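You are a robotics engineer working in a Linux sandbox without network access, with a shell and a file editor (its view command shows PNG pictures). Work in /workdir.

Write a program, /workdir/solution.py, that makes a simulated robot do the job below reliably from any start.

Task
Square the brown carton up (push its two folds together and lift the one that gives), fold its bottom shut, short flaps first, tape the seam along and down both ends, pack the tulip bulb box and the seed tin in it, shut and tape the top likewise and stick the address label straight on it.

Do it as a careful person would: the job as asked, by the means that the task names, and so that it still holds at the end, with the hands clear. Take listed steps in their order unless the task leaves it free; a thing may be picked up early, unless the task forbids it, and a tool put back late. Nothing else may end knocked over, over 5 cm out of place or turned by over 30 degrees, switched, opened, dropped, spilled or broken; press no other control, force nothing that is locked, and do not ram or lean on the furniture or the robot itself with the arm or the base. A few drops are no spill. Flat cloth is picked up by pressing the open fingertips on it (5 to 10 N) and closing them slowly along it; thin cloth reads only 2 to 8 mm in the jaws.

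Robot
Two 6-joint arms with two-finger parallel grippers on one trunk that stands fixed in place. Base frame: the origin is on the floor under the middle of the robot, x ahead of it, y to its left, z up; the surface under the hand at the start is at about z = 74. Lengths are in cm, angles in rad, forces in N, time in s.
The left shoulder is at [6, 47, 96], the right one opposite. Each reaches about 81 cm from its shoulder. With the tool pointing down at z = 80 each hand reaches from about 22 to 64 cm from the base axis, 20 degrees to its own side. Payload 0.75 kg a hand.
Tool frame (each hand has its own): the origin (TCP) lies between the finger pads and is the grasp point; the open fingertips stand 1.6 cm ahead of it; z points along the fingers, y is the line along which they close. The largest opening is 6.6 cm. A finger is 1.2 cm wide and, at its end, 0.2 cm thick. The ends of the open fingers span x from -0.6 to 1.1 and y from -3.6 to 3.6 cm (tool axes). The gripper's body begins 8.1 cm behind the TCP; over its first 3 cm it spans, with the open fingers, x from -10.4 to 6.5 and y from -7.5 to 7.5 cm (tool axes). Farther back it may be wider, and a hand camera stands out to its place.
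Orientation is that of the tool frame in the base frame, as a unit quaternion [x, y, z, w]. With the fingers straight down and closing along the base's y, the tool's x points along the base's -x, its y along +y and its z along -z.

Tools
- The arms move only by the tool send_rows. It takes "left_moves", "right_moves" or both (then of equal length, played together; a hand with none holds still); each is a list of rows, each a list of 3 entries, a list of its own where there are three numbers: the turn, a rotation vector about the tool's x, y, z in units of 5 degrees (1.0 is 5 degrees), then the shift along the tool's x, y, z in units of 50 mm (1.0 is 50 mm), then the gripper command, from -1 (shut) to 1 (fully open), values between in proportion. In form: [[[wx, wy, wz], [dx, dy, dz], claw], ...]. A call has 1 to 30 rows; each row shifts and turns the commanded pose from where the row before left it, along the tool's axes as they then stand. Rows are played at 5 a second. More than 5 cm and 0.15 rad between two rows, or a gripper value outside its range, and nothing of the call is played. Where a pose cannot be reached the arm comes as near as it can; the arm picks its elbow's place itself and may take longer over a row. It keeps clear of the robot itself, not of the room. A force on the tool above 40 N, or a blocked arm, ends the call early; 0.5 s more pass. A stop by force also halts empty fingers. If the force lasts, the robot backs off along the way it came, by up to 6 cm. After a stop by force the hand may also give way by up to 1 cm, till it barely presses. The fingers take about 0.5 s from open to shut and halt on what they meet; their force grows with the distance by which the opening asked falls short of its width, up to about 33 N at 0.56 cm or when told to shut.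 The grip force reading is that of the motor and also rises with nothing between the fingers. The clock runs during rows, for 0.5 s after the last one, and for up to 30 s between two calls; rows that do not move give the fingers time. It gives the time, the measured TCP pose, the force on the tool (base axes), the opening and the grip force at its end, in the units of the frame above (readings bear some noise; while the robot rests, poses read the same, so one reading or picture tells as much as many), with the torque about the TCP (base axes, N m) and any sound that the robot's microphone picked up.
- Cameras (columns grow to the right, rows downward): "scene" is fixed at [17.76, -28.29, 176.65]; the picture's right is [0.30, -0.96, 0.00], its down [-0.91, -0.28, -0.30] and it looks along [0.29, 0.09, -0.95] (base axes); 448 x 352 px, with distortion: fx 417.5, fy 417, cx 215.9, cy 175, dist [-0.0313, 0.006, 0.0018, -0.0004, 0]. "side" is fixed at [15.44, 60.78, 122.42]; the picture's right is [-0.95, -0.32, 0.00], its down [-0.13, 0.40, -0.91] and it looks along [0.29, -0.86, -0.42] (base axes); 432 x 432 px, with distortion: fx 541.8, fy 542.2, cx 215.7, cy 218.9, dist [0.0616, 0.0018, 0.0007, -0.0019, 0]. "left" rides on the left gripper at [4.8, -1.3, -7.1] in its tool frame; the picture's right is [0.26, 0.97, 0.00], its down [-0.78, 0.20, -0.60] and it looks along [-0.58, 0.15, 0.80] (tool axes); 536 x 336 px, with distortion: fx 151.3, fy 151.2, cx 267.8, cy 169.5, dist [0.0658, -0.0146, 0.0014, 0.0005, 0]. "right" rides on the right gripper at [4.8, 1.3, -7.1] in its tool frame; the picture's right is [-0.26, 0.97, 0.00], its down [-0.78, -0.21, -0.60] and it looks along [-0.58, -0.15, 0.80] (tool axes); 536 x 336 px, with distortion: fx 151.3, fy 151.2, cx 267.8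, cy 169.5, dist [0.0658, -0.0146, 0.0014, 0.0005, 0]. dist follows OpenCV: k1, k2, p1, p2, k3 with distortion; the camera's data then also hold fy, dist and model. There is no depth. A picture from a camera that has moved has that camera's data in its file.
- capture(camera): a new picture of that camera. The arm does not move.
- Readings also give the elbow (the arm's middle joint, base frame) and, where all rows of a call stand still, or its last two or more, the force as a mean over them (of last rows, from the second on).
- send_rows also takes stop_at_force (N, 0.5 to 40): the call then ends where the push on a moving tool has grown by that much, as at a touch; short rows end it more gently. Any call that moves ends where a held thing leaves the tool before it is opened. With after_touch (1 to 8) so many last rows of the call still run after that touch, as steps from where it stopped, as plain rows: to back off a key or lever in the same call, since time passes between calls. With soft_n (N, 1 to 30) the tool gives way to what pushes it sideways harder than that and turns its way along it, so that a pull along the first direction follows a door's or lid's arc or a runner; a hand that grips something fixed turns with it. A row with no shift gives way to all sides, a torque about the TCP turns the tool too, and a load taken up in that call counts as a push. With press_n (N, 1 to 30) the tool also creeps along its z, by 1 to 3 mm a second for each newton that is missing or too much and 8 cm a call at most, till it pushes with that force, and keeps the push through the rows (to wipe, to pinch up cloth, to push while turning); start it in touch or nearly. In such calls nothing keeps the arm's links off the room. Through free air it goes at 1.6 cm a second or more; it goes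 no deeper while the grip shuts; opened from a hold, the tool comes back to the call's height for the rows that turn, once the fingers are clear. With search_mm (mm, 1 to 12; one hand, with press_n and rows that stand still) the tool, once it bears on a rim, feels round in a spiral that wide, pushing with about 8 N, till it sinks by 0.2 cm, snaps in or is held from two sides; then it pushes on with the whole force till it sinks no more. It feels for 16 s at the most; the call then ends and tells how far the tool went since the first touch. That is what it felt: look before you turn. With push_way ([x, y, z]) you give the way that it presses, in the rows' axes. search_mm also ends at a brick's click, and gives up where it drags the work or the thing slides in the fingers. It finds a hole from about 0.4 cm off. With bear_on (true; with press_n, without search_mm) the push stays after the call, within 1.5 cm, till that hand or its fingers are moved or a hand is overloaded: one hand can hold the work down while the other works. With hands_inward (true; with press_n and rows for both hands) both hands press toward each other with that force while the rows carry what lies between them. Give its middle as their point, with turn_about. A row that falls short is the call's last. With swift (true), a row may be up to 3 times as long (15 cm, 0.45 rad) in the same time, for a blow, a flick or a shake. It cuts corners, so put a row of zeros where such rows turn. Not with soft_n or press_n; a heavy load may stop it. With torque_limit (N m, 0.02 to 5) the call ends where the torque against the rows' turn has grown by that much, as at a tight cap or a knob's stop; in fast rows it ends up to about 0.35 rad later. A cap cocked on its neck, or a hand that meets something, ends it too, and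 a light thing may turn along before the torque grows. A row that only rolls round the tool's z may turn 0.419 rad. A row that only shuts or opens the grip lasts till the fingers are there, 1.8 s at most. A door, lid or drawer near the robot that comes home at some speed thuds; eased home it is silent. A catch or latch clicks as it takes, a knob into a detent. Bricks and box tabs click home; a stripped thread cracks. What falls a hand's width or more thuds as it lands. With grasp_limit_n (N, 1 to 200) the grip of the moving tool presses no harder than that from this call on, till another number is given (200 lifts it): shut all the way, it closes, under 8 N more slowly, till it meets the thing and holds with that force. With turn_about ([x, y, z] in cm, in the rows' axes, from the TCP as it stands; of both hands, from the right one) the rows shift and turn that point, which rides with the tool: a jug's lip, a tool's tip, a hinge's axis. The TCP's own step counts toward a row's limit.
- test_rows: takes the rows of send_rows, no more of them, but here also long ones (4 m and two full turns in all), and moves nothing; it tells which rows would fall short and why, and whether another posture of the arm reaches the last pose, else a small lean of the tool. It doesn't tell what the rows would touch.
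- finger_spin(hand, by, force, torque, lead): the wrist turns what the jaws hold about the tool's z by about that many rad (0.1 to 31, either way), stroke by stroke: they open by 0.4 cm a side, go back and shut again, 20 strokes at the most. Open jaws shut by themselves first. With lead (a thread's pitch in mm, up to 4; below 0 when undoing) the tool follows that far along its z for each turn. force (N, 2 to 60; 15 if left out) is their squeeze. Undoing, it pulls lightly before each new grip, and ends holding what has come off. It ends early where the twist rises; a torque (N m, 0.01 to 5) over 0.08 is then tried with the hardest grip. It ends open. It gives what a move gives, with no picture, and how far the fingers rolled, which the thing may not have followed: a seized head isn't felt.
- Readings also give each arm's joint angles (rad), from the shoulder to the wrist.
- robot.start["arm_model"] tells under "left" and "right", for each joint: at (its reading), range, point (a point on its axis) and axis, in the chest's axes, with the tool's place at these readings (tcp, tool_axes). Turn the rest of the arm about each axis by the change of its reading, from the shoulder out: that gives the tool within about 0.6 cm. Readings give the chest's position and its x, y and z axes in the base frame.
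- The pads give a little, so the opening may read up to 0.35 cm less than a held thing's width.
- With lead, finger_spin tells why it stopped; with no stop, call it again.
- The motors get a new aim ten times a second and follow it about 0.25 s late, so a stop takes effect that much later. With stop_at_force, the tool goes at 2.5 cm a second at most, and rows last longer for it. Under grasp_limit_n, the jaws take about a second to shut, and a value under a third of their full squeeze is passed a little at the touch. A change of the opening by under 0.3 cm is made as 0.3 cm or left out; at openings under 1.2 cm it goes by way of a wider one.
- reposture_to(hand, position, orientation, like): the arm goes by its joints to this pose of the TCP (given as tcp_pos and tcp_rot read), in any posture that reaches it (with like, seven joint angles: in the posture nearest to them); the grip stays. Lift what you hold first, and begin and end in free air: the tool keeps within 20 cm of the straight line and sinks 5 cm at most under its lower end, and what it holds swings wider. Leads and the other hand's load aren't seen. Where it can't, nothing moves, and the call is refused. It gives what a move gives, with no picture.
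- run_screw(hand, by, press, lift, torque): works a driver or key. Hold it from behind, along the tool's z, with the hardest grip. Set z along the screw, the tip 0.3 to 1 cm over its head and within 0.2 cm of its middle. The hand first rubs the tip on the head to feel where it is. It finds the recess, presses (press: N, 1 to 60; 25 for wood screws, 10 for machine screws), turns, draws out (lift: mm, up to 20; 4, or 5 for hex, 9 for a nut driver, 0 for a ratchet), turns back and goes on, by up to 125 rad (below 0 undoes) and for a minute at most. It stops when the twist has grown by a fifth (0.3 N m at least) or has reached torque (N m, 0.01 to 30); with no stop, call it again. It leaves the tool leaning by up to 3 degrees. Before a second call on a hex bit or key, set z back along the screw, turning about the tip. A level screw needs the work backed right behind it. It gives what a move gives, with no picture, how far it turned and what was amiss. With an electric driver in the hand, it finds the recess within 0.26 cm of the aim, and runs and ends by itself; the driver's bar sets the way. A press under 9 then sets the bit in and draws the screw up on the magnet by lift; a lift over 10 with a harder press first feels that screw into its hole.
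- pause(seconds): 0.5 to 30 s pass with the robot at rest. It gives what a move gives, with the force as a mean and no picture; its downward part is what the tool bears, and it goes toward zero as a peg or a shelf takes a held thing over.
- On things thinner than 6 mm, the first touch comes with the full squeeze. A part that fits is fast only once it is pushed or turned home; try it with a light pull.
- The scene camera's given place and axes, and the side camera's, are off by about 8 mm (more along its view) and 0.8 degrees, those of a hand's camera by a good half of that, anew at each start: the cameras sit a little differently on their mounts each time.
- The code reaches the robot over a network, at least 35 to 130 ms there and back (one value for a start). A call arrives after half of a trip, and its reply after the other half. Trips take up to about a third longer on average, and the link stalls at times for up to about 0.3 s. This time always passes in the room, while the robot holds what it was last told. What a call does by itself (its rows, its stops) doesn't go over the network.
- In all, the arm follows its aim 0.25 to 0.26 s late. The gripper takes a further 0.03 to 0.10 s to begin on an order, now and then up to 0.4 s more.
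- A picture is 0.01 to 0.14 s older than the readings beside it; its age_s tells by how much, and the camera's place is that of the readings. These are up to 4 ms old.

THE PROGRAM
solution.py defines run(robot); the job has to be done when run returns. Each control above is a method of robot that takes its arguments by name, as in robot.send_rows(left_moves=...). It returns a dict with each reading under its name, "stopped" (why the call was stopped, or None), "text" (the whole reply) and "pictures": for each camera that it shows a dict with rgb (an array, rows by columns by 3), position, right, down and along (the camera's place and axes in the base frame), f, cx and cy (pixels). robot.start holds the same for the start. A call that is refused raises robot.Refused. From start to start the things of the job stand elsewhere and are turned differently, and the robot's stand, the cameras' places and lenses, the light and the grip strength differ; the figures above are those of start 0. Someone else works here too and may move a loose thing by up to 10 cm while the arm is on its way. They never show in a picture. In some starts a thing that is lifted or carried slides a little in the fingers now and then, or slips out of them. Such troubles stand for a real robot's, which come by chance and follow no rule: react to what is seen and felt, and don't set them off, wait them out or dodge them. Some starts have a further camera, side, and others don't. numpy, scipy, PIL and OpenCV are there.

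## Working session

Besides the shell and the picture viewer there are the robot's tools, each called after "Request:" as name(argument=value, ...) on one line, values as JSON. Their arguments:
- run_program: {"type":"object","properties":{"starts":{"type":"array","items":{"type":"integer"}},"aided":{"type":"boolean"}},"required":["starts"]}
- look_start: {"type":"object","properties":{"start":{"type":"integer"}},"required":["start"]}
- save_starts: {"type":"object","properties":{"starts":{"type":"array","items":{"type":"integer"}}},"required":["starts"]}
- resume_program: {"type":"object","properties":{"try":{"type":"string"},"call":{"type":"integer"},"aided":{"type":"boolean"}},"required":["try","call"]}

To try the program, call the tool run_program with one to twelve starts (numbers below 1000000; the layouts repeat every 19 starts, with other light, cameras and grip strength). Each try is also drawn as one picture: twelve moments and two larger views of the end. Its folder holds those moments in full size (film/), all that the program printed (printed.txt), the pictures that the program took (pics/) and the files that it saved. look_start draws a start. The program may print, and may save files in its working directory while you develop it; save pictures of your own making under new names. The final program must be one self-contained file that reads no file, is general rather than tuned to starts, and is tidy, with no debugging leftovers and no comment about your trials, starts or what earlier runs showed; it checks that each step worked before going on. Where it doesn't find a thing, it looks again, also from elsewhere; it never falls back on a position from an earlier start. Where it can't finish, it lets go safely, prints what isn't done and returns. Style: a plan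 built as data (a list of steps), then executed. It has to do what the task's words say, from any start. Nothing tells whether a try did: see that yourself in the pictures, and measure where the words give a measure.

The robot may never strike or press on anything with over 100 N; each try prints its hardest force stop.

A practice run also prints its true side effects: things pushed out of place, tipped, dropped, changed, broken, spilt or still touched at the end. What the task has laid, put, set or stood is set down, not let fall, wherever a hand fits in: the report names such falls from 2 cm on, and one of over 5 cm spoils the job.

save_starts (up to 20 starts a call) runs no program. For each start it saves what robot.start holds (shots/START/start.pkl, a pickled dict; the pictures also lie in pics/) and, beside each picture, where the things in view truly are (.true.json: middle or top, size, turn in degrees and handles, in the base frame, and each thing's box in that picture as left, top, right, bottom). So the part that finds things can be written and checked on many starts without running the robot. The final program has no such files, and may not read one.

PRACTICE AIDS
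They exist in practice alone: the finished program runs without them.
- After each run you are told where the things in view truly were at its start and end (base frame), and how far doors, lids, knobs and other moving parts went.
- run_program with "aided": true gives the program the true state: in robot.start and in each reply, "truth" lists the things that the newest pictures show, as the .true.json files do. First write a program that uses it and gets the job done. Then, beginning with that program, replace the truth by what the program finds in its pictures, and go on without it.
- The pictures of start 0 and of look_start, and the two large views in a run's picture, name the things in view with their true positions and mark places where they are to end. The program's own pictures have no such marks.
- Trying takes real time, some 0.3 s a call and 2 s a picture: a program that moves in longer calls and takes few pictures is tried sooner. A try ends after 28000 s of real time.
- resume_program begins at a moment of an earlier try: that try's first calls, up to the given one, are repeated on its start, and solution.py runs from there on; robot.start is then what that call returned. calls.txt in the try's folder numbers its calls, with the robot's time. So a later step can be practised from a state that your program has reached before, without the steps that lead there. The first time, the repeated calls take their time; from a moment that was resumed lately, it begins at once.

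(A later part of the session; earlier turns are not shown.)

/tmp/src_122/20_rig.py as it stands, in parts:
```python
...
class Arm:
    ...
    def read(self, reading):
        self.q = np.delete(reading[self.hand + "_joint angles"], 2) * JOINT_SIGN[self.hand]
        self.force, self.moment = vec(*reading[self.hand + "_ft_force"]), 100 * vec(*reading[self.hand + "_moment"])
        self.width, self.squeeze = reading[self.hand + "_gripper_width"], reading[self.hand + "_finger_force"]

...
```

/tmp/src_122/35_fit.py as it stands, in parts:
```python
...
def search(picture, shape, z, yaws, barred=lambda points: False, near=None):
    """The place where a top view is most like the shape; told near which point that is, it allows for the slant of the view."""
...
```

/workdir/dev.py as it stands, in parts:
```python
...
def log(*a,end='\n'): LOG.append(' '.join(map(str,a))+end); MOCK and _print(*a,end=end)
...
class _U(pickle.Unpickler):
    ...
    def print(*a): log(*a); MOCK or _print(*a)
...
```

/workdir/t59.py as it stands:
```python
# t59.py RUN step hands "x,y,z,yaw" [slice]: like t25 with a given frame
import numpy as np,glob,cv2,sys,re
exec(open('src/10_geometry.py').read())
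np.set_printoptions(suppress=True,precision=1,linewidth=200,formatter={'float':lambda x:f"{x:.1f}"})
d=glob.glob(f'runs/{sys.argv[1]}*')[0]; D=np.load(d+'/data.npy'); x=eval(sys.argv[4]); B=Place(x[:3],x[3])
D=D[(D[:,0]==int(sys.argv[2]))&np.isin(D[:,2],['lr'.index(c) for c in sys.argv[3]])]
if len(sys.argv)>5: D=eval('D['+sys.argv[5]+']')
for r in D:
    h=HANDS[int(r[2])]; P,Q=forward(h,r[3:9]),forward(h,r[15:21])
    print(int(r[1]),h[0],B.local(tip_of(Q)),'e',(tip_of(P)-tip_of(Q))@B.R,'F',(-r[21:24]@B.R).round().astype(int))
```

```bash
cd /workdir; cat src/60_close.py; W=200 ./lg.sh 122_start116 17 20
```

```text
# ---------------------------------------------------------------- folding an end shut

def beside_flap(angle, radius, off):
    """How far inward and up from its crease a point lies that is off the outside of a bent flap."""
    return radius * sin(angle) - off * cos(angle), radius * cos(angle) + off * sin(angle)


def at_short_flap(box, side, angle, az, pitch, off=0.4, up=0):
    inward, z = beside_flap(angle, np.interp(angle, (30, 75, 135, 160), (6.3, 4.0, 3.5, 3.3)), off)
    return box.tool(side * (LONG - inward), 0, z - 0.4 + up, 90 + 90 * side + az, pitch, 90 * side)


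def at_far_flap(box, angle, off=0.5, back=0):
    inward, z = beside_flap(angle, np.interp(angle, (30, 90), (6.2, 5.5)), off)
    flat = np.interp(angle, (30, 85), (0, 1))  # at first, the finger's shank keeps off the flap's corner
    pose = box.tool(-5.2 - back, WIDE - inward, z, 14 * flat - 41, 26, -13 * flat)
    return shifted(pose, 3.4 * pose.R[:, 1])


def across_seam(box):
    return box.tool(6.6, -1, 0.4, -35, 28)


def round_gun(box):
    return box.tool(5.5, 9.5, 0.4, -18, 28)


def beside_seam(box):
    pose = box.tool(1, 5.7, 0.4, -42, 28)
    return shifted(pose, -box.way(np.clip(stretch("left", pose) - 57.5, 0, 4)))


def crease_short_flaps(job):
    """Fold both short flaps in at once, so that the pushes cancel; the spread fingertips keep the walls square."""
    rig, box = job.rig, job.box

    def hand(side, angle, off=0.5, up=0):
        inward, z = beside_flap(angle, np.interp(angle, (60, 96), (6.2, 4.6)), off)
        return box.tool(side * (LONG - inward), 0, z - 0.4 + up, 90 + 90 * side, 60)

    def go(*stages, push=0, **options):
        rig.move(left=[hand(-1, *stage) for stage in stages], right=[hand(1, *stage) for stage in stages],
                 push={"left": box.way(push), "right": box.way(-push)}, **options)

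    rig.left.grip = rig.right.grip = 1
    rig.fly(**{name: [hand(side, 0, 3, 8), hand(side, 0, 2), hand(side, 96)] for name, side in zip(HANDS, (-1, 1))})
    go((0, 2))
    rig.settle(*HANDS)
    go((0, 0.8), step=1.3)
    go((16,), push=3, step=1)
    go((32,), (48,), push=2.5, step=1)
    job.trace("box")
    go((64,), (80,), (96,), step=1, hold=5)
    job.trace("box")
    go((60, 1), (40, 2.5, 2), (0, 4, 10), step=2)


def pin_short_flaps(job):
    """Overbend the right short flap, hold the left one, and wedge the right fingers between their tips."""
    rig, box = job.rig, job.box

    def left(angle, off=0.4, up=0):
        return at_short_flap(box, -1, angle, -25, np.interp(angle, (45, 100), (20, 25)), off, up)

    def right(angle, off=0.4, up=0):
        return at_short_flap(box, 1, angle, 0, np.interp(angle, (110, 150), (60, 78)), off, up)

    def wedge(z, roll=-90, s=0):
        return box.tool(s, -2.7, z, 180, 90, roll)

    def level():
        """The wedge with the flaps level: the narrower the jaws, the farther up the tapered fingers the flaps are."""
        return wedge(max(rig.right.width - 6.55, -2.45))

    def spread(z):
        """Open the jaws between the flaps' tips till they stall; tell whether they did."""
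        rig.jaws(right=grip_for(3.6))
        rig.move(right=wedge(z), step=1)
        rig.settle("right")
        for width in np.arange(3.92, 6.6, 0.32):
            before = rig.right.width
            rig.jaws(rows=1, right=grip_for(width))
            if rig.right.width - before < 0.17:
                break
        return rig.right.width < 5.9

    over = [wedge(9, 90, 5), wedge(9, 0, 5), wedge(9, -90, 5), wedge(5), wedge(2)]
    rig.left.grip = rig.right.grip = -1
    rig.fly(left=[left(45, 1, 8), left(100), at_far_flap(box, 0, 2.5, 12), at_far_flap(box, 90), across_seam(box), beside_seam(box)],
            right=[right(45, 1, 10), right(150), *over, wedge(-2)])
    rig.move(left=left(40, 1, 1), right=right(40, 1, 1))
    rig.settle(*HANDS, within=0.25)
    angles = range(60, 151, 15)
    rig.move(step=1, hold=15, push={"left": -7 * Z},
             left=[left(min(angle, 100)) for angle in angles], right=[right(angle) for angle in angles])
    rig.move(left=left(82), push={"left": -3 * Z})
    rig.move(right=[right(120), right(90, 1.5), right(70, 2, 1), *over], swing=0.14)
    rig.settle("right")
    expect(spread(0) or spread(-0.9), "the fingers did not catch the short flaps")
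    width = rig.right.width
    rig.jaws(rows=1, right=grip_for(width - 0.35))
    rig.jaws(rows=1, right=grip_for(width + 0.08))
    rig.move(right=level(), step=0.5, hold=1, push={"right": -4 * Z})
    for _ in range(3):
        above = rig.right.pose.p[2] - level().p[2]
        if above > 0.15:
            rig.move(right=shifted(rig.right.target, -min(above, 0.5) * Z), hold=1)
    rig.move(right=level())
    rig.move(left=[left(80, 1.2), shifted(left(80, 1.7), box.way(-8))], push={"left": 0 * Z})


def fold_far_flap(job):
    """One left finger folds the far long flap; the other then hooks the far wall."""
    rig, box = job.rig, job.box

    def lag():
        return box.R.T @ (rig.left.pose.p - rig.left.target.p)

    rig.move(left=[at_far_flap(box, 0, off, back) for off, back in ((2.5, 12), (2.5, 3), (2, 0))], grip={"left": 1})
    rig.settle("left")
    rig.move(left=at_far_flap(box, 0))
    job.flaps = STRAINED
    for angle in (20, 45, 70, 90):
        rig.move(left=at_far_flap(box, angle), step=0.7, push={"left": -9 * box.way(0, cos(angle), sin(angle))})
        if lag()[1] > 0.9:  # a short flap that stands too high is in the way
            sink = np.clip(box.local(tip_of(rig.right.pose))[2] - max(rig.right.width - 7, -2.7), 0, 0.45)
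            job.trace("az", angle, lag(), sink)
            rig.move(right=shifted(rig.right.target, -sink * Z), hold=4)
        if norm(lag()) > (2.8 if angle < 70 else 2) or lag()[2] < -1:
            rig.move(left=rig.left.pose, step=1, push={"left": 0 * Z})
            rig.move(left=shifted(rig.left.target, box.way(-4, 0, 8)), step=1.5)
            raise Trouble("the far flap did not fold")
    job.flaps = AJAR
    rig.press(left=-13 * Z)
    rig.jaws(rows=2, right=-0.5)
    rig.move(right=[shifted(rig.right.target, box.way(*by)) for by in ((0, 0, 2), (0, -0.5, 5), (8, 0, 14))],
             step=1.5, push={"right": 0 * Z})


def catch_far_flap(job):
    """Press the folded far flap down again."""
    rig, way = job.rig, [at_far_flap(job.box, angle) for angle in (20, 45, 70, 90)]
    rig.left.grip = 1
    rig.fly(left=[shifted(way[0], 6 * Z), *way, across_seam(job.box), beside_seam(job.box)])
    rig.move(left=way, step=1, push={"left": -5 * Z})
    rig.press(left=-13 * Z)


def fold_near_flap(job, force):
    rig, box = job.rig, job.box

    def right(angle, off=0.4):
        inward, z = beside_flap(angle, np.interp(angle, (10, 90), (6.5, 4.5)), off)
        return box.tool(0, inward + 3.3 - WIDE, z, 180, 55)

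    rig.right.grip = 1
    rig.fly(right=[shifted(right(0, 2), box.way(2, 0, 10)), right(0, 2), right(90)])
    rig.move(right=right(0, 2))
    rig.settle("right")
    rig.move(right=right(0))
    hook = rig.left.target
    for angle in (20, 45, 70, 90):
        rig.move(left=hook, right=right(angle), step=0.7,
                 push={"left": box.way(0, -1.2 * force * cos(angle), -13), "right": force * box.way(0, cos(angle), -sin(angle))})
    rig.press(right=-14 * Z)


def shift_hold(rig, hand, way, force, grip=1):
    """Lift a hand off the carton, take it over the poses of way, and press it down at the last."""
    rig.press(rows=1, **{hand: 0 * Z})
    rig.move(grip={hand: grip}, **{hand: [shifted(pose, 2.3 * Z) for pose in (rig.arms[hand].target, *way)]})
    rig.settle(hand, within=0.25)
    rig.move(step=1, **{hand: way[-1]})
    rig.press(rows=3, **{hand: -force * Z})


def hand_over_flaps(job):
    """Hand over hand, till the left fingers hold both flaps near the right end."""
    rig, box = job.rig, job.box
    shift_hold(rig, "left", [box.tool(-6, 0, 0.4, -25, 26)], 15)
    shift_hold(rig, "right", [box.tool(9.7, 0.6, 0.4, 180, 50)], 14)
    shift_hold(rig, "left", [across_seam(box)], 20)
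    rig.move(right=[shifted(rig.right.target, box.way(*by)) for by in ((0, 0, 2), (8, 0, 14))], push={"right": 0 * Z})
## 17 slide the carton to where both arms reach it
 see standing carton (30.5,-5.9,-82) [-0.9 -0. -2.4 -5.4 5.2 0. 0. ] m=0.80 #446 | wall [-0.8 7.3 -5.2] -0.3
 l tip [31.4 -1.5 80.4] err [ 0.03 0.17 -0.22] [ 0.4 -0.5 0. ] F [-5. 16. 4.] w 6.44
 r tip [ 38.1 -22.2 80.4] err [ 0.18 -0.02 -0.16] [ 0.2 -0.6 -0.2] F [ 1. -11. 1.] w 6.59
 backB=90 frontB=90 leftB=90 leftW=88 rightB=90 c=[ 31.5 -12.6 79.2] yaw=-73 ez=0.00 a=[0. 0. 1.]
 see standing carton (31.6,-12.1,-73) [-0.8 0.2 -2.6 1.7 -2.3 0. 0. ] m=0.86 #466 | wall [ 0.3 7.4 -5.2] 0.1
 l tip [ 20.5 40.6 104.3] err [-0.16 0.04 0.02] [-0. 0.2 -0.1] F [ 0. -1. 2.] w 6.44
 r tip [ 27.2 -13.5 86.3] err [-0.15 0.12 -0.17] [ 0.1 0.3 -0.3] F [-2. 0. 2.] w 0.25
 backB=90 frontB=90 leftB=90 leftW=88 rightB=90 c=[ 34. -11.5 79.2] yaw=-73 ez=0.00 a=[0. 0. 1.]
 see standing carton (34.4,-11.0,-73) [-1.3 -0.1 -0.1 1.6 -2. 0. 0. ] m=0.89 #481 | wall [ 0.1 7.2 -5.2] -0.3
== 18 call 481 t 754
## 18 fold the top's short flaps
 see standing carton (34.4,-11.0,-73) [-1.3 -0.1 -0.2 1.6 -2. 0. 0. ] m=0.89 #481 | wall [ 0.1 7.2 -5.2] -0.3
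 l tip [32.5 -4.8 88.5] err [0.25 0.12 0.08] [-0.1 -0.3 -0.1] F [-4. 9. 1.] w 6.44
 r tip [ 36.2 -17.1 88.5] err [ 0.33 -0.21 -0.01] [ 0.1 -0.2 -0. ] F [-4. -8. 1.] w 6.59
 backB=90 frontB=90 leftB=90 leftT=42 leftW=88 rightB=90 rightT=43 c=[ 33.6 -11.2 79.2] yaw=-75 ez=0.00 a=[0. 0. 1.]
 l tip [32.6 -5.2 84. ] err [ 0.14 -0.37 0.66] [-1. -0.6 -0.2] F [ 2. -4. 7.] w 6.44
 r tip [ 36.1 -16.8 84. ] err [-0.34 0.74 0.19] [0.5 0.4 0. ] F [2. 3. 4.] w 6.59
 backB=90 frontB=90 leftB=90 leftT=84 leftW=88 rightB=90 rightT=91 c=[ 33.6 -11.2 79.2] yaw=-75 ez=0.00 a=[0. 0. 1.]
 see standing carton (34.1,-11.1,-75) [-1.2 0.1 -0.2 53. 53. 0. 0. ] m=0.94 #498 | wall [-0.3 7.2 -5.2] 0.0
== 19 call 498 t 778
## 19 fold the top's far long flap
 see standing carton (34.1,-11.1,-75) [-1.2 0.1 -0.2 53. 53. 0. 0. ] m=0.94 #498 | wall [-0.3 7.2 -5.2] -0.0
 l tip [30.1 3.5 86.4] err [ 0.16 -0.21 0.29] [-0.1 -0.1 -0.2] F [ 2. -3. -4.] w 0.0
 r tip [ 31.4 -11.8 82.6] err [0.38 0.34 1.67] [ 1.3 -1.2 0.1] F [-2. -6. 24.] w 5.15
 backB=90 frontB=90 leftB=90 leftT=62 leftW=88 rightB=90 rightT=60 c=[ 33.9 -10.8 79.2] yaw=-76 ez=0.00 a=[0. 0. 1.]
 az 20 [-0.63 2.08 -0.4 ] 0.45
 az 45 [-0.9 4.35 1.07] 0.45
 [ 552 ['stopped in row 3 (right hand): the force on the tool passed its limit at 41 N (the readings are from after the stop)
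Trouble with 'fold the top's far long flap': stopped in row 3 (right hand): the force on the tool passed its limit at 41 N (the readings are from after the stop)
 [ 555 ['stopped in row 5 (left hand): the force on the tool passed its limit at 40 N (the readings are from after the stop)
Trouble with letting go: stopped in row 5 (left hand): the force on the tool passed its limit at 40 N (the readings are from after the stop)
## 19 fold the top's far long flap
 see standing carton (31.6,-9.1,-65) [-0.4 0.1 -1.9 80. 80. 0. 0. ] m=0.94 #565 | wall [-0.3 7.4 -5.2] 0.6
 [ 570 ["left hand out of reach, approached as far as the arm can: row 5 (row 5: the arm would meet the robot's body; short by 1.6 cm and 0.0 rad)"] ]
 [ 571 ["left hand out of reach, approached as far as the arm can: row 1 (row 1: the arm would meet the robot's body; short by 2.0 cm and 0.052 rad)"] ]
 [ 572 ["left hand out of reach, approached as far as the arm can: row 1 (row 1: the arm would meet the robot's body; short by 2.0 cm and 0.052 rad)"] ]
 [ 573 ["left hand out of reach, approached as far as the arm can: row 1 (row 1: the arm would meet the robot's body; short by 1.9 cm and 0.052 rad)"] ]
 [ 574 ["left hand out of reach, approached as far as the arm can: row 1 (row 1: the arm would meet the robot's body; short by 2.0 cm and 0.052 rad)"] ]
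 [ 575 ["left hand out of reach, approached as far as the arm can: row 1 (row 1: the arm would meet the robot's body; short by 2.0 cm and 0.052 rad)"] ]
 [ 576 ["left hand out of reach, approached as far as the arm can: row 1 (row 1: the arm would meet the robot's body; short by 2.1 cm and 0.052 rad)"] ]
 [ 577 ["left hand out of reach, approached as far as the arm can: row 1 (row 1: the arm would meet the robot's body; short by 2.7 cm and 0.052 rad)"] ]
 [ 578 ["left hand out of reach, approached as far as the arm can: row 1 (row 1: the arm would meet the robot's body; short by 3.2 cm and 0.052 rad)"] ]
 [ 579 ["left hand out of reach, approached as far as the arm can: row 1 (row 1: the arm would meet the robot's body; short by 4.0 cm and 0.052 rad)"] ]
 [ 580 ["left hand out of reach, approached as far as the arm can: row 1 (row 1: the arm would meet the robot's body; short by 4.1 cm and 0.07 rad)"] ]
Trouble with 'fold the top's far long flap': the left hand fell short
## 19 fold the top's far long flap
 see standing carton (31.3,-8.3,-66) [-0.3 0.2 -1.8 80. 80. 0. 0. ] m=0.92 #589 | wall [-0.2 7.4 -5.2] 0.1
 [ 594 ["left hand out of reach, approached as far as the arm can: row 5 (row 5: the arm would meet the robot's body; short by 1.9 cm and 0.017 rad)"] ]
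 [ 595 ["left hand out of reach, approached as far as the arm can: row 1 (row 1: the arm would meet the robot's body; short by 2.1 cm and 0.052 rad)"] ]
 [ 596 ["left hand out of reach, approached as far as the arm can: row 1 (row 1: the arm would meet the robot's body; short by 2.1 cm and 0.052 rad)"] ]
 [ 597 ["left hand out of reach, approached as far as the arm can: row 1 (row 1: the arm would meet the robot's body; short by 2.2 cm and 0.052 rad)"] ]
 [ 598 ["left hand out of reach, approached as far as the arm can: row 1 (row 1: the arm would meet the robot's body; short by 2.3 cm and 0.052 rad)"] ]
 [ 599 ["left hand out of reach, approached as far as the arm can: row 1 (row 1: the arm would meet the robot's body; short by 2.2 cm and 0.052 rad)"] ]
 [ 600 ["left hand out of reach, approached as far as the arm can: row 1 (row 1: the arm would meet the robot's body; short by 2.1 cm and 0.052 rad)"] ]
 [ 601 ["left hand out of reach, approached as far as the arm can: row 1 (row 1: the arm would meet the robot's body; short by 2.7 cm and 0.052 rad)"] ]
 [ 602 ["left hand out of reach, approached as far as the arm can: row 1 (row 1: the arm would meet the robot's body; short by 3.4 cm and 0.052 rad)"] ]
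 [ 603 ["left hand out of reach, approached as far as the arm can: row 1 (row 1: the arm would meet the robot's body; short by 3.9 cm and 0.052 rad)"] ]
Trouble with 'fold the top's far long flap': the left hand fell short
## 19 fold the top's far long flap
 see standing carton (31.3,-8.2,-66) [-0.3 0.1 -1.8 80. 80. 0. 0. ] m=0.89 #612 | wall [-0.3 7.4 -5.2] 0.8
 [ 617 ["left hand out of reach, approached as far as the arm can: row 5 (row 5: the arm would meet the robot's body; short by 1.7 cm and 0.0 rad)"] ]
 [ 618 ["left hand out of reach, approached as far as the arm can: row 1 (row 1: the arm would meet the robot's body; short by 1.9 cm and 0.035 rad)"] ]
 [ 619 ["left hand out of reach, approached as far as the arm can: row 1 (row 1: the arm would meet the robot's body; short by 1.8 cm and 0.035 rad)"] ]
 [ 620 ["left hand out of reach, approached as far as the arm can: row 1 (row 1: the arm would meet the robot's body; short by 1.9 cm and 0.052 rad)"] ]
 [ 621 ["left hand out of reach, approached as far as the arm can: row 1 (row 1: the arm would meet the robot's body; short by 2.0 cm and 0.052 rad)"] ]
 [ 622 ["left hand out of reach, approached as far as the arm can: row 1 (row 1: the arm would meet the robot's body; short by 2.1 cm and 0.052 rad)"] ]
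 [ 623 ["left hand out of reach, approached as far as the arm can: row 1 (row 1: the arm would meet the robot's body; short by 2.1 cm and 0.052 rad)"] ]
 [ 624 ["left hand out of reach, approached as far as the arm can: row 1 (row 1: the arm would meet the robot's body; short by 2.6 cm and 0.052 rad)"] ]
 [ 625 ["left hand out of reach, approached as far as the arm can: row 1 (row 1: the arm would meet the robot's body; short by 3.1 cm and 0.052 rad)"] ]
 [ 626 ["left hand out of reach, approached as far as the arm can: row 1 (row 1: the arm would meet the robot's body; short by 3.9 cm and 0.052 rad)"] ]
 [ 627 ["left hand out of reach, approached as far as the arm can: row 1 (row 1: the arm would meet the robot's body; short by 3.9 cm and 0.052 rad)"] ]
 [ 628 ["left hand out of reach, approached as far as the arm can: row 1 (row 1: the arm would meet the robot's body; short by 4.0 cm and 0.07 rad)"] ]
Trouble with 'fold the top's far long flap': the left hand fell short
GAVE UP at 19
```

```bash
cd /workdir && python3 t59.py 122_start116 19 lr "34.1,-11.1,84.4,-75" 0:70 | cut -c1-150; ls runs/122_start116/pics | grep -v json | tail -30 | tr '\n' ' '; sed -n '520,523p' runs/122_start116/calls.txt | cut -c1-300
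```

```text
499 l [-55.4 -0.7 21.6] e [-0.4 -0.4 0.0] F [ 1 -1 -2]
500 l [-8.6 -2.6 21.3] e [0.0 -0.1 -0.3] F [4 2 0]
500 r [7.8 -1.8 21.4] e [0.0 -0.1 0.1] F [0 4 2]
501 l [-7.8 -2.2 11.6] e [0.1 0.0 -0.1] F [2 1 0]
501 r [7.5 -0.7 13.7] e [-0.0 0.2 0.2] F [0 1 0]
502 l [-8.0 -2.4 5.4] e [-0.1 -0.1 -0.2] F [ 0  0 -2]
502 r [7.5 -0.9 5.2] e [-0.0 -0.3 -0.2] F [ 0  0 -3]
503 l [-8.0 -2.4 5.4] e [0.1 0.1 0.2] F [ 4  2 -2]
503 r [7.5 -0.9 5.2] e [0.1 -0.1 -0.2] F [-1  4  1]
504 l [-8.0 -2.4 5.4] e [-0.2 0.0 -0.4] F [-1  0 -1]
505 l [-8.0 -2.4 5.4] e [0.1 0.0 -0.0] F [0 0 3]
506 l [-7.2 -2.4 -0.9] e [0.3 0.2 0.0] F [ 1  1 -7]
506 r [8.5 -0.6 -3.3] e [-0.8 0.1 0.3] F [ 3  2 -4]
507 l [-7.1 -2.4 0.3] e [0.2 0.1 -0.2] F [-5 -1  1]
508 r [0.1 -2.8 2.1] e [5.1 0.2 7.1] F [-1  2  0]
509 r [0.1 -2.8 2.1] e [-0.1 0.0 -0.1] F [ 1 -1 -2]
510 r [0.1 -2.8 2.1] e [-0.0 -0.1 -0.2] F [ 0  0 -2]
511 r [0.0 -2.8 0.1] e [-0.1 0.1 -0.1] F [ 1 -1 -2]
512 r [0.0 -2.8 0.1] e [0.1 -0.2 -0.0] F [ 3 -4  2]
513 r [0.0 -2.8 0.1] e [-0.1 -0.1 -0.0] F [ 3 -3  2]
514 r [0.0 -2.8 0.1] e [-0.1 0.0 -0.0] F [ 4 -5  1]
515 r [0.0 -2.8 0.1] e [-0.1 -0.0 -0.1] F [ 5 -6  1]
516 r [0.0 -2.8 0.1] e [-0.0 -0.0 -0.0] F [ 2 -1  2]
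517 r [0.0 -2.8 0.1] e [-0.0 -0.1 -0.0] F [ 2 -2  3]
518 r [0.0 -2.8 0.1] e [0.1 -0.0 -0.0] F [ 0 -1  2]
519 r [0.0 -2.8 0.1] e [0.1 0.0 0.0] F [ 2 -1 -1]
520 r [0.0 -2.8 0.1] e [0.1 0.1 0.3] F [-1  1 -4]
521 r [0.0 -2.8 0.1] e [0.1 0.1 0.6] F [-2  2 -6]
522 r [0.0 -2.8 0.1] e [0.1 0.1 1.0] F [ -3   4 -11]
523 r [0.0 -2.8 0.1] e [0.1 0.2 0.9] F [-1  0 -2]
524 r [0.0 -2.8 -0.8] e [0.0 0.2 0.6] F [ 1 -1 -1]
525 r [0.0 -2.8 -0.8] e [-0.0 -0.0 -0.4] F [ 1  0 -2]
526 r [0.0 -2.8 -0.8] e [0.1 0.1 -0.1] F [ 3 -4  2]
527 r [0.0 -2.8 -0.8] e [0.1 -0.1 -0.0] F [ 2 -4  3]
528 r [0.0 -2.8 -0.8] e [0.1 -0.1 -0.0] F [ 2 -2  2]
529 r [0.0 -2.8 -0.8] e [0.1 -0.1 -0.0] F [ 3 -4  2]
530 r [0.0 -2.8 -0.8] e [0.2 -0.2 -0.0] F [ 1 -2  0]
531 r [0.0 -2.8 -0.8] e [0.1 -0.1 0.3] F [ 1  1 -3]
532 r [0.0 -2.8 -0.8] e [0.2 -0.1 0.5] F [-2  1 -6]
533 r [0.0 -2.8 -0.8] e [0.2 -0.1 0.6] F [-2  3 -8]
534 r [0.0 -2.8 -0.8] e [0.2 -0.0 0.9] F [ -4   3 -10]
535 r [0.0 -2.8 -0.8] e [0.2 0.0 1.1] F [ -5   4 -14]
536 r [0.0 -2.8 -0.8] e [0.3 0.1 1.4] F [ -6   5 -16]
537 r [0.0 -2.8 -0.8] e [0.2 0.1 1.0] F [-1  0 -4]
538 r [0.0 -2.8 -0.8] e [0.2 0.1 1.1] F [ -2   2 -10]
539 r [0.0 -2.8 -1.0] e [0.1 0.2 1.3] F [ -7   6 -16]
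540 r [0.0 -2.8 -1.5] e [0.1 0.3 1.6] F [ -9   7 -23]
541 r [0.0 -2.9 -2.0] e [-0.0 0.4 1.9] F [-11  10 -30]
542 r [0.0 -2.9 -2.5] e [-0.2 0.5 2.1] F [ -8   8 -33]
543 r [0.0 -2.8 -1.7] e [-0.2 0.5 1.6] F [ -4   4 -21]
544 l [-15.3 -2.4 2.0] e [0.2 0.1 0.3] F [-4 -1  4]
546 l [-3.6 10.8 4.8] e [0.0 -0.2 -0.2] F [ 8  7 -1]
547 l [-3.6 10.8 4.8] e [0.0 0.1 0.1] F [8 6 0]
548 l [-3.6 9.2 4.8] e [-0.1 0.3 -0.6] F [-10  -8   3]
549 l [-3.7 7.0 4.7] e [-0.5 2.1 -0.4] F [ -9 -18   1]
550 r [0.0 -2.9 -2.1] e [-0.3 0.5 2.1] F [ -8   8 -35]
551 l [-3.9 4.7 3.4] e [-0.7 4.4 1.0] F [ -8 -19  -7]
553 l [-3.9 4.7 3.4] e [0.1 0.3 1.1] F [-4 -8 -2]
554 l [-3.8 4.9 4.4] e [-0.1 0.2 -0.1] F [-2 -2  8]
554 r [-0.2 -2.2 0.2] e [-0.1 0.1 0.3] F [-4  5 -4]
556 r [-0.2 -2.2 0.2] e [-1.4 0.0 0.6] F [1 0 0]
557 l [-6.1 4.5 4.1] e [0.0 0.0 0.1] F [ 3 -1  1]
557 r [-1.6 -2.2 0.8] e [-1.2 0.3 0.8] F [-3  0  0]
558 l [-9.5 7.6 8.2] e [0.1 -0.0 0.6] F [-6 -5  1]
559 r [-1.2 -2.4 7.8] e [-1.2 -0.2 1.0] F [0 0 4]
560 l [-10.1 7.1 21.0] e [-0.4 -0.4 0.7] F [-5 -4  0]
560 r [-0.6 -3.1 21.6] e [-1.0 -0.6 1.5] F [ 3 -3  0]
561 l [-55.4 -0.7 21.6] e [-0.4 -0.2 0.0] F [-1  0 -2]
561 r [42.7 -27.9 21.6] e [-0.1 1.2 -0.4] F [-2 -1 -1]
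562 l [-54.7 0.2 19.8] e [-0.3 -0.2 -0.3] F [ 1  0 -2]
379_right.png 381_right.png 383_right.png 385_right.png 387_right.png 389_right.png 391_right.png 393_right.png 396_right.png 404_right.png 406_right.png 411_scene.png 426_scene.png 430_scene.png 440_scene.png 445_left.png 461_scene.png 466_left.png 478_scene.png 491_scene.png 498_scene.png 507_scene.png 513_scene.png 523_scene.png 525_scene.png 530_scene.png 579_scene.png 599_scene.png 623_scene.png 646_scene.png 520 816.1 s send_rows
521 821.6 s send_rows
522 827.2 s send_rows
523 828.8 s send_rows
```

```bash
cd /workdir && for r in runs/122_*; do echo $r; awk '/^## /{p=($2==9||$2==19)} p' $r/log.txt | grep -A1 -E "^ r tip|az|Trouble|^## " | grep -v "^--\| l tip\|see " | sed 's/ \+/ /g; s/c=.*yaw/yaw/; s/ez=.*//; s/tip \[[^]]*\]//' | awk '{printf "%s|", $0} /##/{printf "\n"}' | sed 's/## \([0-9]*\) fold the [a-z]*.s far long flap/#\1/g; s/backB=90 frontB=90 leftB=90//g; s/rightB=90//g' | cut -c1-420; echo; done > /tmp/ff.txt; wc /tmp/ff.txt; head -c 9000 /tmp/ff.txt
```

```text
  69 1396 7549 /tmp/ff.txt
runs/122_start100
#9|
 r  err [ 0.08 0.05 -0.22] [ 0.1 0.4 -0.1] F [0. 1. 4.] w 4.91| leftB=95 leftW=89 rightB=89 yaw=-61 | r  err [0.04 0.02 0.19] [0.5 0.2 0.4] F [ 1. 0. -4.] w 1.7| backB=90 leftB=90 leftW=89  yaw=-60 |#19|
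 r  err [-0.06 -0.07 0.02] [ 0. 0.4 -0.3] F [1. 1. 4.] w 4.55|  leftT=92 leftW=89  rightT=88 yaw=-68 | r  err [0.01 0.06 0.18] [0.4 0.2 0.3] F [ 0. 0. -2.] w 1.67| backB=90 frontB=90 frontT=90 leftB=90 leftT=90 leftW=89  rightT=90 yaw=-67 |

runs/122_start103
#9|
 r  err [ 0.03 -0.01 -0.25] [-0.2 -0.3 -0.6] F [2. 0. 4.] w 4.62| leftB=95 leftW=88 rightB=91 yaw=-61 | r  err [ 0.06 -0.02 0.2 ] [-0.1 -0.3 0.1] F [ 0. 1. -3.] w 1.68| backB=90 leftB=90 leftW=88  yaw=-59 |#19|
 r  err [-0.24 0.11 -0.25] [-0. 0.5 -0.2] F [0. 1. 4.] w 4.72|  leftT=97 leftW=88  rightT=88 yaw=-68 | r  err [-0.03 0.22 0.14] [ 0.4 -0.1 -0. ] F [-1. 0. -4.] w 1.65| backB=90 frontB=90 frontT=90 leftB=90 leftT=90 leftW=88  rightT=90 yaw=-68 |

runs/122_start106
#9|
 r  err [ 0.17 -0.16 -0.25] [-0.5 0.1 -0.2] F [-0. 1. 3.] w 4.9| leftB=96 leftW=88 rightB=92 yaw=-67 | az 70 [0.02 2.33 1.45] 0.0|Trouble with 'fold the bottom's far long flap': the far flap did not fold|#9|
 r  err [-0.01 -0.22 -0.47] [-0.6 0.3 -0.5] F [ 1. -0. 3.] w 5.31| backB=17 leftB=94 leftW=88 rightB=97 yaw=-66 |Trouble with 'fold the bottom's far long flap': the far flap did not fold|#9|
 r  err [-0.08 0.01 -0.2 ] [ 0.1 0.5 -0.8] F [ 2. -0. 4.] w 5.38| backB=18 leftB=91 leftW=88 rightB=97 yaw=-65 | r  err [-0.07 0.12 0.21] [ 0.6 0.1 -0.3] F [ 0. 0. -3.] w 1.63| backB=90 leftB=90 leftW=88  yaw=-64 |#19|
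 r  err [ 0.01 0.01 -0.27] [ 0.2 -0.1 -0.5] F [2. 2. 3.] w 4.8|  leftT=96 leftW=88  rightT=91 yaw=-74 | r  err [0.06 0.16 0.14] [ 0.6 -0.2 -0.2] F [ 1. -0. -2.] w 1.66| backB=90 frontB=90 frontT=90 leftB=90 leftT=90 leftW=88  rightT=90 yaw=-73 |

runs/122_start107
#9|
 r  err [-0.01 0.01 -0.28] [-0.7 0.5 -0.3] F [-1. 0. -2.] w 5.7| leftB=99 leftW=88 rightB=112 yaw=-59 | az 45 [0.11 1.37 0.89] 0.28| az 70 [0.1 3.56 1.34] 0.15|Trouble with 'fold the bottom's far long flap': the far flap did not fold|#9|
 r  err [-0.15 -0.07 0.11] [ 0.1 0. -0.7] F [-3. -4. 1.] w 5.36| backB=7 leftB=89 leftW=88 rightB=92 yaw=-61 | r  err [-0.04 0.1 0.2 ] [ 0.4 -0. -0.8] F [-0. 0. -2.] w 1.56| backB=90 leftB=90 leftW=89  yaw=-61 |#19|
 r  err [ 0.13 -0.04 -0.16] [-0. 0.1 -0.1] F [0. 1. 5.] w 4.55|  leftT=93 leftW=89  rightT=88 yaw=-67 | r  err [0.3 0.02 0.25] [ 0.2 -0.3 -0.2] F [ 1. 0. -3.] w 1.68| backB=90 frontB=90 frontT=90 leftB=90 leftT=90 leftW=89  rightT=90 yaw=-67 |

runs/122_start108
#9|
 r  err [-0.1 0. -0.09] [ 0. 0.2 -1.3] F [1. 0. 5.] w 4.46| leftB=93 leftW=88  yaw=-75 | r  err [-0.12 0.07 0.41] [ 0.9 -0.3 -0.4] F [ 1. 0. -2.] w 1.54| backB=90 leftB=90 leftW=89  yaw=-73 |#19|
 r  err [-0.15 -0.08 -0.16] [-0. 0.3 -0.2] F [1. 2. 5.] w 4.72|  leftT=95 leftW=89  rightT=89 yaw=-81 | r  err [-0.27 -0.02 0.07] [0.1 0.3 0.1] F [ 0. 3. -2.] w 1.59| backB=90 frontB=90 frontT=90 leftB=90 leftT=90 leftW=89  rightT=90 yaw=-80 |

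runs/122_start109
#9|
 r  err [ 0.04 -0.14 -0.49] [-0.5 0.6 -0.7] F [-1. -0. -3.] w 5.7| leftB=104 leftW=88 rightB=108 yaw=-60 | az 45 [-0.14 0.99 0.54] 0.0| az 70 [0.04 2.34 2.41] 0.0|Trouble with 'fold the bottom's far long flap': the far flap did not fold|#9|
 r  err [ 0.07 -0.11 0.27] [-0.1 -0.4 -0.4] F [ 1. -2. 1.] w 5.08| backB=17 leftB=88 leftW=88 rightB=91 yaw=-60 |Trouble with 'fold the bottom's far long flap': the far flap did not fold|#9|
 r  err [ 0.02 -0.12 0.1 ] [ 0.3 0.1 -0.3] F [-1. -3. 1.] w 5.58| backB=17 leftB=90 leftW=89 rightB=93 yaw=-58 | r  err [-0.03 0.26 0.41] [ 0.8 -0.4 -0. ] F [ 1. 0. -2.] w 1.71| backB=90 leftB=90 leftW=89  yaw=-58 |#19|
 r  err [-0.44 -0.27 -0.57] [-0.4 0.6 0.1] F [0. 0. 0.] w 5.05|  leftT=100 leftW=89  rightT=90 yaw=-66 | r  err [0.04 0. 0.24] [ 0.6 -0.3 -0.4] F [ 1. 1. -2.] w 1.64| backB=90 frontB=90 frontT=90 leftB=90 leftT=90 leftW=89  rightT=90 yaw=-66 |

runs/122_start111
#9|
 r  err [ 0.24 -0.17 -0.14] [-0.2 -0.1 -0.6] F [2. 1. 2.] w 4.75| leftB=92 leftW=88 rightB=92 yaw=-59 | r  err [ 0.09 -0.13 0.22] [-0.1 0. -0.5] F [ 1. -0. -2.] w 1.63| backB=90 leftB=90 leftW=88  yaw=-58 |#19|
 r  err [-0.05 -0.04 -0.08] [ 0.2 0.1 -0.7] F [2. 2. 4.] w 4.67|  leftT=94 leftW=88  rightT=89 yaw=-63 | r  err [ 0.17 -0.12 0.01] [ 0.4 0.3 -0.4] F [-1. 1. -3.] w 1.67| backB=90 frontB=90 frontT=90 leftB=90 leftT=90 leftW=88  rightT=90 yaw=-62 |

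runs/122_start112
#9|
 r  err [-0.13 -0.22 -0.69] [-0.8 0.6 -0.3] F [-1. -1. 1.] w 5.32| leftB=109 leftW=88 rightB=99 yaw=-60 | az 70 [-0.27 1.15 -1.57] 0.0|Trouble with 'fold the bottom's far long flap': the far flap did not fold|#9|
 r  err [-0.06 -0.19 -0.04] [-0.2 -0.5 0.1] F [1. 1. 5.] w 0.23| leftB=66 leftW=88 rightB=76 yaw=-62 | r  err [ 0.06 -0.02 -0.25] [ 0. 0.4 -0.5] F [1. 1. 4.] w 5.1| leftB=96 leftW=88 rightB=87 yaw=-61 | r  err [0.11 0.05 0.24] [0.5 0.2 0.1] F [ 1. 2. -1.] w 1.62| backB=90 leftB=90 leftW=88  yaw=-60 |#19|
 r  err [-0.06 0.04 -0.05] [ 0. -0.3 0. ] F [-0. 0. 6.] w 4.7|  leftT=95 leftW=88  rightT=85 yaw=-74 | r  err [ 0.07 -0.01 0.21] [ 0.2 -0.5 0.1] F [ 0. 0. -3.] w 1.66| backB=90 frontB=90 frontT=90 leftB=90 leftT=90 leftW=88  rightT=90 yaw=-72 |

runs/122_start113
#9|
 r  err [-0.19 -0.32 -0.39] [-0.6 0.5 0.1] F [-2. -3. -2.] w 4.95| leftB=97 leftW=88 rightB=91 yaw=-59 | r  err [-0.01 -0.08 0.12] [ 0.1 0.1 -0.1] F [ 0. 0. -2.] w 1.65| backB=90 leftB=90 leftW=89  yaw=-59 |#19|
 r  err [ 0.01 -0.05 -0.19] [-0. -0.5 -0. ] F [2. 2. 4.] w 4.83|  leftT=95 leftW=90  rightT=87 yaw=-60 | r  err [ 0.2 -0.19 -0.04] [-0.1 -0.4 -0. ] F [ 1. 1. -3.] w 1.68| backB=90 frontB=90 frontT=90 leftB=90 leftT=90 leftW=90  rightT=90 yaw=-59 |

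runs/122_start114
#9|
 r  err [-0.08 -0.15 -0.52] [-0.4 1. 0.2] F [-1. -1. -0.] w 5.05| leftB=98 leftW=88 rightB=93 yaw=-59 | r  err [-0. 0.06 0.27] [0.5 0. 0.3] F [ 0. 0. -1.] w 1.65| backB=90 leftB=90 leftW=89  yaw=-58 |#19|
 r  err [-0.06 -0.07 -0.46] [-0.1 0.3 -0.1] F [ 2. -0. 1.] w 4.88|  leftT=96 leftW=89  rightT=95 yaw=-63 | r  err [-0.15 -0.05 0.14] [ 0.1 -0. -0. ] F [ 0. 1. -3.] w 1.58| backB=90 frontB=90 frontT=90 leftB=90 leftT=90 leftW=89  rightT=90 yaw=-62 |

runs/122_start116
#9|
 r  err [ 0.11 -0.13 -0.25] [-0.3 -0.1 -0.8] F [2. 1. 4.] w 4.61| frontB=-8 leftB=93 leftW=88 rightB=89 yaw=-66 | r  err [ 0.11 -0.05 0.12] [ 0. -0.4 0.2] F [-1. -1. -3.] w 1.55| backB=90 frontB=-8 leftB=90 leftW=88  yaw=-65 |#19|
 r  err [0.38 0.34 1.67] [ 1.3 -1.2 0.1] F [-2. -6. 24.] w 5.15|  leftT=62 leftW=88  rightT=60 yaw=-76 | az 20 [-0.63 2.08 -0.4 ] 0.45| az 45 [-0.9 4.35 1.07] 0.45| [ 552 ['stopped in row 3 (right hand): the force on the tool passed its limit at 41 N (the readings are from after the stop); the commanded pose is now the measured one'] ]|Trouble with 'fold the top's far long flap': stopped in row 3 (right hand): the fo
Trouble with 'fold the top's far long flap': the left hand fell short|#19|
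Trouble with 'fold the top's far long flap': the left hand fell short|#19|
Trouble with 'fold the top's far long flap': the left hand fell short|GAVE UP at 19|

runs/122_start98
#9|
 r  err [-0.02 -0.08 -0.13] [-0.4 -0.2 -0.6] F [2. 0. 4.] w 4.41| leftB=94 leftW=88 rightB=91 yaw=-62 | r  err [-0. -0.05 0.23] [-0.2 -0.2 -0. ] F [ 0. 0. -2.] w 1.65| backB=90 leftB=90 leftW=88  yaw=-61 |#19|
 r  err [-0.02 0.04 -0.14] [0.4 0.1 0.4] F [1. 1. 3.] w 4.47|  leftT=94 leftW=88  rightT=91 yaw=-63 | r  err [0.02 0.17 0.24] [ 0.5 -0.1 0.2] F [ 2. 1. -3.] w 1.62| backB=90 frontB=90 frontT=90 leftB=90 leftT=90 leftW=88  rightT=90 yaw=-63 |
```

```bash
cd /workdir && cat > t63.py <<'E'
import re,glob,sys
for f in sorted(sum([glob.glob(f'runs/{r}_*/log.txt') for r in sys.argv[1:]],[])):
    L=open(f).read().split('\n'); st=None
    for i,l in enumerate(L):
        if l.startswith('## '): st=int(l.split()[1]); first=True
        if st in(9,19) and l.startswith(' r tip') and first:
            w=float(l.split()[-1])
            if w<3: continue
            first=False
            v=[[float(x) for x in g.split()] for g in re.findall(r'\[([^\]]*)\]',l)]
            lev=91.75 if st==9 else 84.4; k='B' if st==9 else 'T'
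            fl=[re.search(n+k+r'=(-?\d+)',L[i+1]) for n in('left','right')]
            rest=[]
            for m in L[i+2:]:
                if m.startswith(('## ','==')): break
                rest.append(m)
            fail=[re.sub(' +',' ',m)[:30] for m in rest if 'Trouble' in m or ' az ' in m]
            print(f[5:-8],st,f'aim {v[0][2]-lev:.1f} z {v[0][2]+v[1][2]-lev:.1f} Fz {v[3][2]:.0f} w {w}',[m and int(m.group(1)) for m in fl],'FAIL' if any('Trou' in m for m in fail) else '', [m for m in fail if 'az' in m] or '')
E
python3 t63.py 122 118 | sort -k10 -n; python3 t59.py 122_start107 9 r "37,-11.7,91.75,-59" 5:36 | awk '{printf "%s | ", $0} NR%2==0{print ""}'
```

```text
122_start98 9 aim -2.2 z -2.3 Fz 4 w 4.41 [94, 91]  
122_start108 9 aim -2.2 z -2.2 Fz 5 w 4.46 [93, 90]  
122_start98 19 aim -2.1 z -2.2 Fz 3 w 4.47 [94, 91]  
118_start87 9 aim -2.0 z -2.3 Fz 4 w 4.54 [94, 93]  
118_start90 19 aim -2.0 z -2.3 Fz 2 w 4.54 [97, 89]  
122_start100 19 aim -2.0 z -2.0 Fz 4 w 4.55 [92, 88]  
122_start107 19 aim -2.0 z -2.2 Fz 5 w 4.55 [93, 88]  
118_start93 19 aim -2.0 z -2.2 Fz 4 w 4.56 [95, 88]  
118_start79 9 aim -2.0 z -2.0 Fz 4 w 4.59 [95, 89]  
118_start84 9 aim -2.0 z -2.4 Fz 2 w 4.61 [96, 94] FAIL [' az 70 [-0.08 2.35 1.81] 0.0']
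122_start116 9 aim -2.0 z -2.2 Fz 4 w 4.61 [93, 89]  
122_start103 9 aim -2.0 z -2.2 Fz 4 w 4.62 [95, 91]  
118_start89 9 aim -2.0 z -2.2 Fz 3 w 4.63 [95, 90]  
122_start111 19 aim -1.9 z -2.0 Fz 4 w 4.67 [94, 89]  
122_start112 19 aim -1.9 z -2.0 Fz 6 w 4.7 [95, 85]  
118_start81 19 aim -1.8 z -2.1 Fz 4 w 4.72 [95, 89]  
122_start103 19 aim -1.8 z -2.1 Fz 4 w 4.72 [97, 88]  
122_start108 19 aim -1.8 z -2.0 Fz 5 w 4.72 [95, 89]  
122_start111 9 aim -1.8 z -2.0 Fz 2 w 4.75 [92, 92]  
118_start94 19 aim -1.8 z -2.0 Fz 5 w 4.77 [95, 88]  
122_start106 19 aim -1.8 z -2.1 Fz 3 w 4.8 [96, 91]  
122_start113 19 aim -1.7 z -1.9 Fz 4 w 4.83 [95, 87]  
118_start96 19 aim -1.7 z -2.0 Fz 5 w 4.85 [95, 90]  
118_start96 9 aim -1.7 z -1.9 Fz 4 w 4.87 [92, 94]  
122_start114 19 aim -1.7 z -2.2 Fz 1 w 4.88 [96, 95]  
122_start106 9 aim -1.7 z -1.9 Fz 3 w 4.9 [96, 92] FAIL [' az 70 [0.02 2.33 1.45] 0.0']
122_start100 9 aim -1.7 z -1.9 Fz 4 w 4.91 [95, 89]  
118_start83 9 aim -1.7 z -1.9 Fz 4 w 4.92 [95, 90] FAIL [' az 70 [0.1 2.81 0.66] 0.0']
118_start84 19 aim -1.6 z -1.9 Fz 2 w 4.94 [93, 95]  
122_start113 9 aim -1.7 z -2.0 Fz -2 w 4.95 [97, 91]  
118_start94 9 aim -1.5 z -1.9 Fz 1 w 4.96 [95, 90]  
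118_start92 19 aim -1.6 z -1.7 Fz 2 w 4.98 [97, 88]  
118_start93 9 aim -1.5 z -1.9 Fz 2 w 5.03 [94, 93]  
122_start109 19 aim -1.5 z -2.1 Fz 0 w 5.05 [100, 90]  
122_start114 9 aim -1.5 z -2.0 Fz -0 w 5.05 [98, 93]  
122_start109 9 aim -1.5 z -1.2 Fz 1 w 5.08 [88, 91] FAIL 
118_start84 9 aim -1.5 z -1.8 Fz 3 w 5.09 [93, 96]  
122_start112 9 aim -1.5 z -1.7 Fz 4 w 5.1 [96, 87]  
122_start116 19 aim -1.8 z -0.1 Fz 24 w 5.15 [62, 60] FAIL [' az 20 [-0.63 2.08 -0.4 ] 0.45', ' az 45 [-0.9 4.35 1.07] 0.45']
118_start90 9 aim -1.2 z -1.3 Fz -1 w 5.28 [93, 92]  
122_start106 9 aim -1.2 z -1.7 Fz 3 w 5.31 [94, 97] FAIL 
122_start112 9 aim -1.8 z -2.4 Fz 1 w 5.32 [109, 99] FAIL [' az 70 [-0.27 1.15 -1.57] 0.0']
118_start83 9 aim -1.2 z -1.5 Fz 4 w 5.35 [91, 96]  
118_start92 9 aim -1.2 z -1.3 Fz -0 w 5.36 [96, 92]  
122_start107 9 aim -1.2 z -1.1 Fz 1 w 5.36 [89, 92]  
122_start106 9 aim -1.2 z -1.4 Fz 4 w 5.38 [91, 97]  
118_start81 9 aim -1.2 z -2.0 Fz -2 w 5.54 [100, 108] FAIL [' az 45 [-0.04 0.91 0.7 ] 0.0', ' az 70 [-0.01 3.17 1.13] 0.0']
118_start93 9 aim -1.3 z -1.8 Fz -1 w 5.54 [107, 99] FAIL [' az 45 [-0.31 2.23 -0.45] 0.0', ' az 70 [-0.17 3.84 0.79] 0.0']
122_start109 9 aim -1.0 z -0.9 Fz 1 w 5.58 [90, 93]  
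118_start81 9 aim -1.0 z -0.9 Fz 2 w 5.61 [90, 92]  
122_start107 9 aim -1.0 z -1.2 Fz -2 w 5.7 [99, 112] FAIL [' az 45 [0.11 1.37 0.89] 0.28', ' az 70 [0.1 3.56 1.34] 0.15']
122_start109 9 aim -1.0 z -1.5 Fz -3 w 5.7 [104, 108] FAIL [' az 45 [-0.14 0.99 0.54] 0.0', ' az 70 [0.04 2.34 2.41] 0.0']
242 r [0.4 -2.8 2.2] e [0.1 0.0 0.1] F [ 0 -1 -1] | 243 r [0.4 -2.8 2.2] e [0.1 -0.0 -0.3] F [-1  1 -1] | 
244 r [0.4 -2.8 0.2] e [0.0 0.1 0.1] F [ 0  0 -2] | 245 r [0.4 -2.8 0.2] e [0.1 0.0 -0.2] F [ 0 -2 -2] | 
246 r [0.4 -2.8 0.2] e [0.1 0.0 0.1] F [ 1 -5  1] | 247 r [0.4 -2.8 0.2] e [0.1 0.0 0.2] F [ 2 -7  0] | 
248 r [0.4 -2.8 0.2] e [0.1 -0.1 0.2] F [ 1 -4  2] | 249 r [0.4 -2.8 0.2] e [0.0 0.0 0.2] F [ 1 -6  0] | 
250 r [0.4 -2.8 0.2] e [0.1 -0.0 0.2] F [ 0 -2  1] | 251 r [0.4 -2.8 0.2] e [0.2 0.0 0.2] F [ 1 -6 -1] | 
252 r [0.4 -2.8 0.2] e [0.3 0.0 0.2] F [0 0 0] | 253 r [0.4 -2.8 0.2] e [0.3 0.0 0.5] F [-1  0 -3] | 
254 r [0.4 -2.8 0.2] e [0.3 0.1 0.7] F [-2  0 -6] | 255 r [0.4 -2.8 0.2] e [0.1 0.0 0.7] F [0 1 0] | 
256 r [0.4 -2.8 0.2] e [0.3 0.0 0.7] F [ 0 -3 -3] | 257 r [0.4 -2.8 -0.7] e [0.3 0.1 1.2] F [-1  1 -8] | 
258 r [0.4 -2.8 -1.2] e [0.2 0.2 1.0] F [ -1   0 -11] | 259 r [0.4 -2.8 -1.7] e [0.2 0.3 0.7] F [  0   0 -10] | 
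260 r [0.5 -2.8 -2.1] e [0.2 -0.1 -0.2] F [-1 -1  0] | 261 r [0.4 -2.8 -0.8] e [0.0 -0.1 -0.4] F [0 0 1] | 
271 r [0.4 -2.8 -1.0] e [0.3 -0.0 0.0] F [-2  1 -5] | 273 r [0.4 -2.8 -1.2] e [0.4 -0.0 0.1] F [-3  1 -6] | 
276 r [0.2 -2.8 -1.1] e [-0.0 0.0 0.0] F [0 1 1] | 278 r [0.2 -2.8 -1.1] e [-0.0 0.1 0.0] F [ 0 -3  0] | 
279 r [0.2 -2.8 5.9] e [-0.1 -0.2 0.3] F [0 0 2] | 280 r [0.5 -3.8 14.2] e [-0.0 -0.1 0.2] F [0 0 3] | 
281 r [31.4 -40.8 14.3] e [-0.3 0.1 0.4] F [-2  0 -2] | 285 r [7.3 1.5 15.0] e [-0.3 -0.3 -0.0] F [1 7 3] | 
287 r [7.5 1.6 6.5] e [-0.1 0.1 -0.1] F [ 1 -1 -1] | 291 r [8.4 1.4 -2.7] e [-0.8 -0.1 0.0] F [ 3  5 -2] | 
293 r [-0.2 -1.2 2.2] e [4.9 -0.0 7.4] F [ 1 -3  0] | 
```

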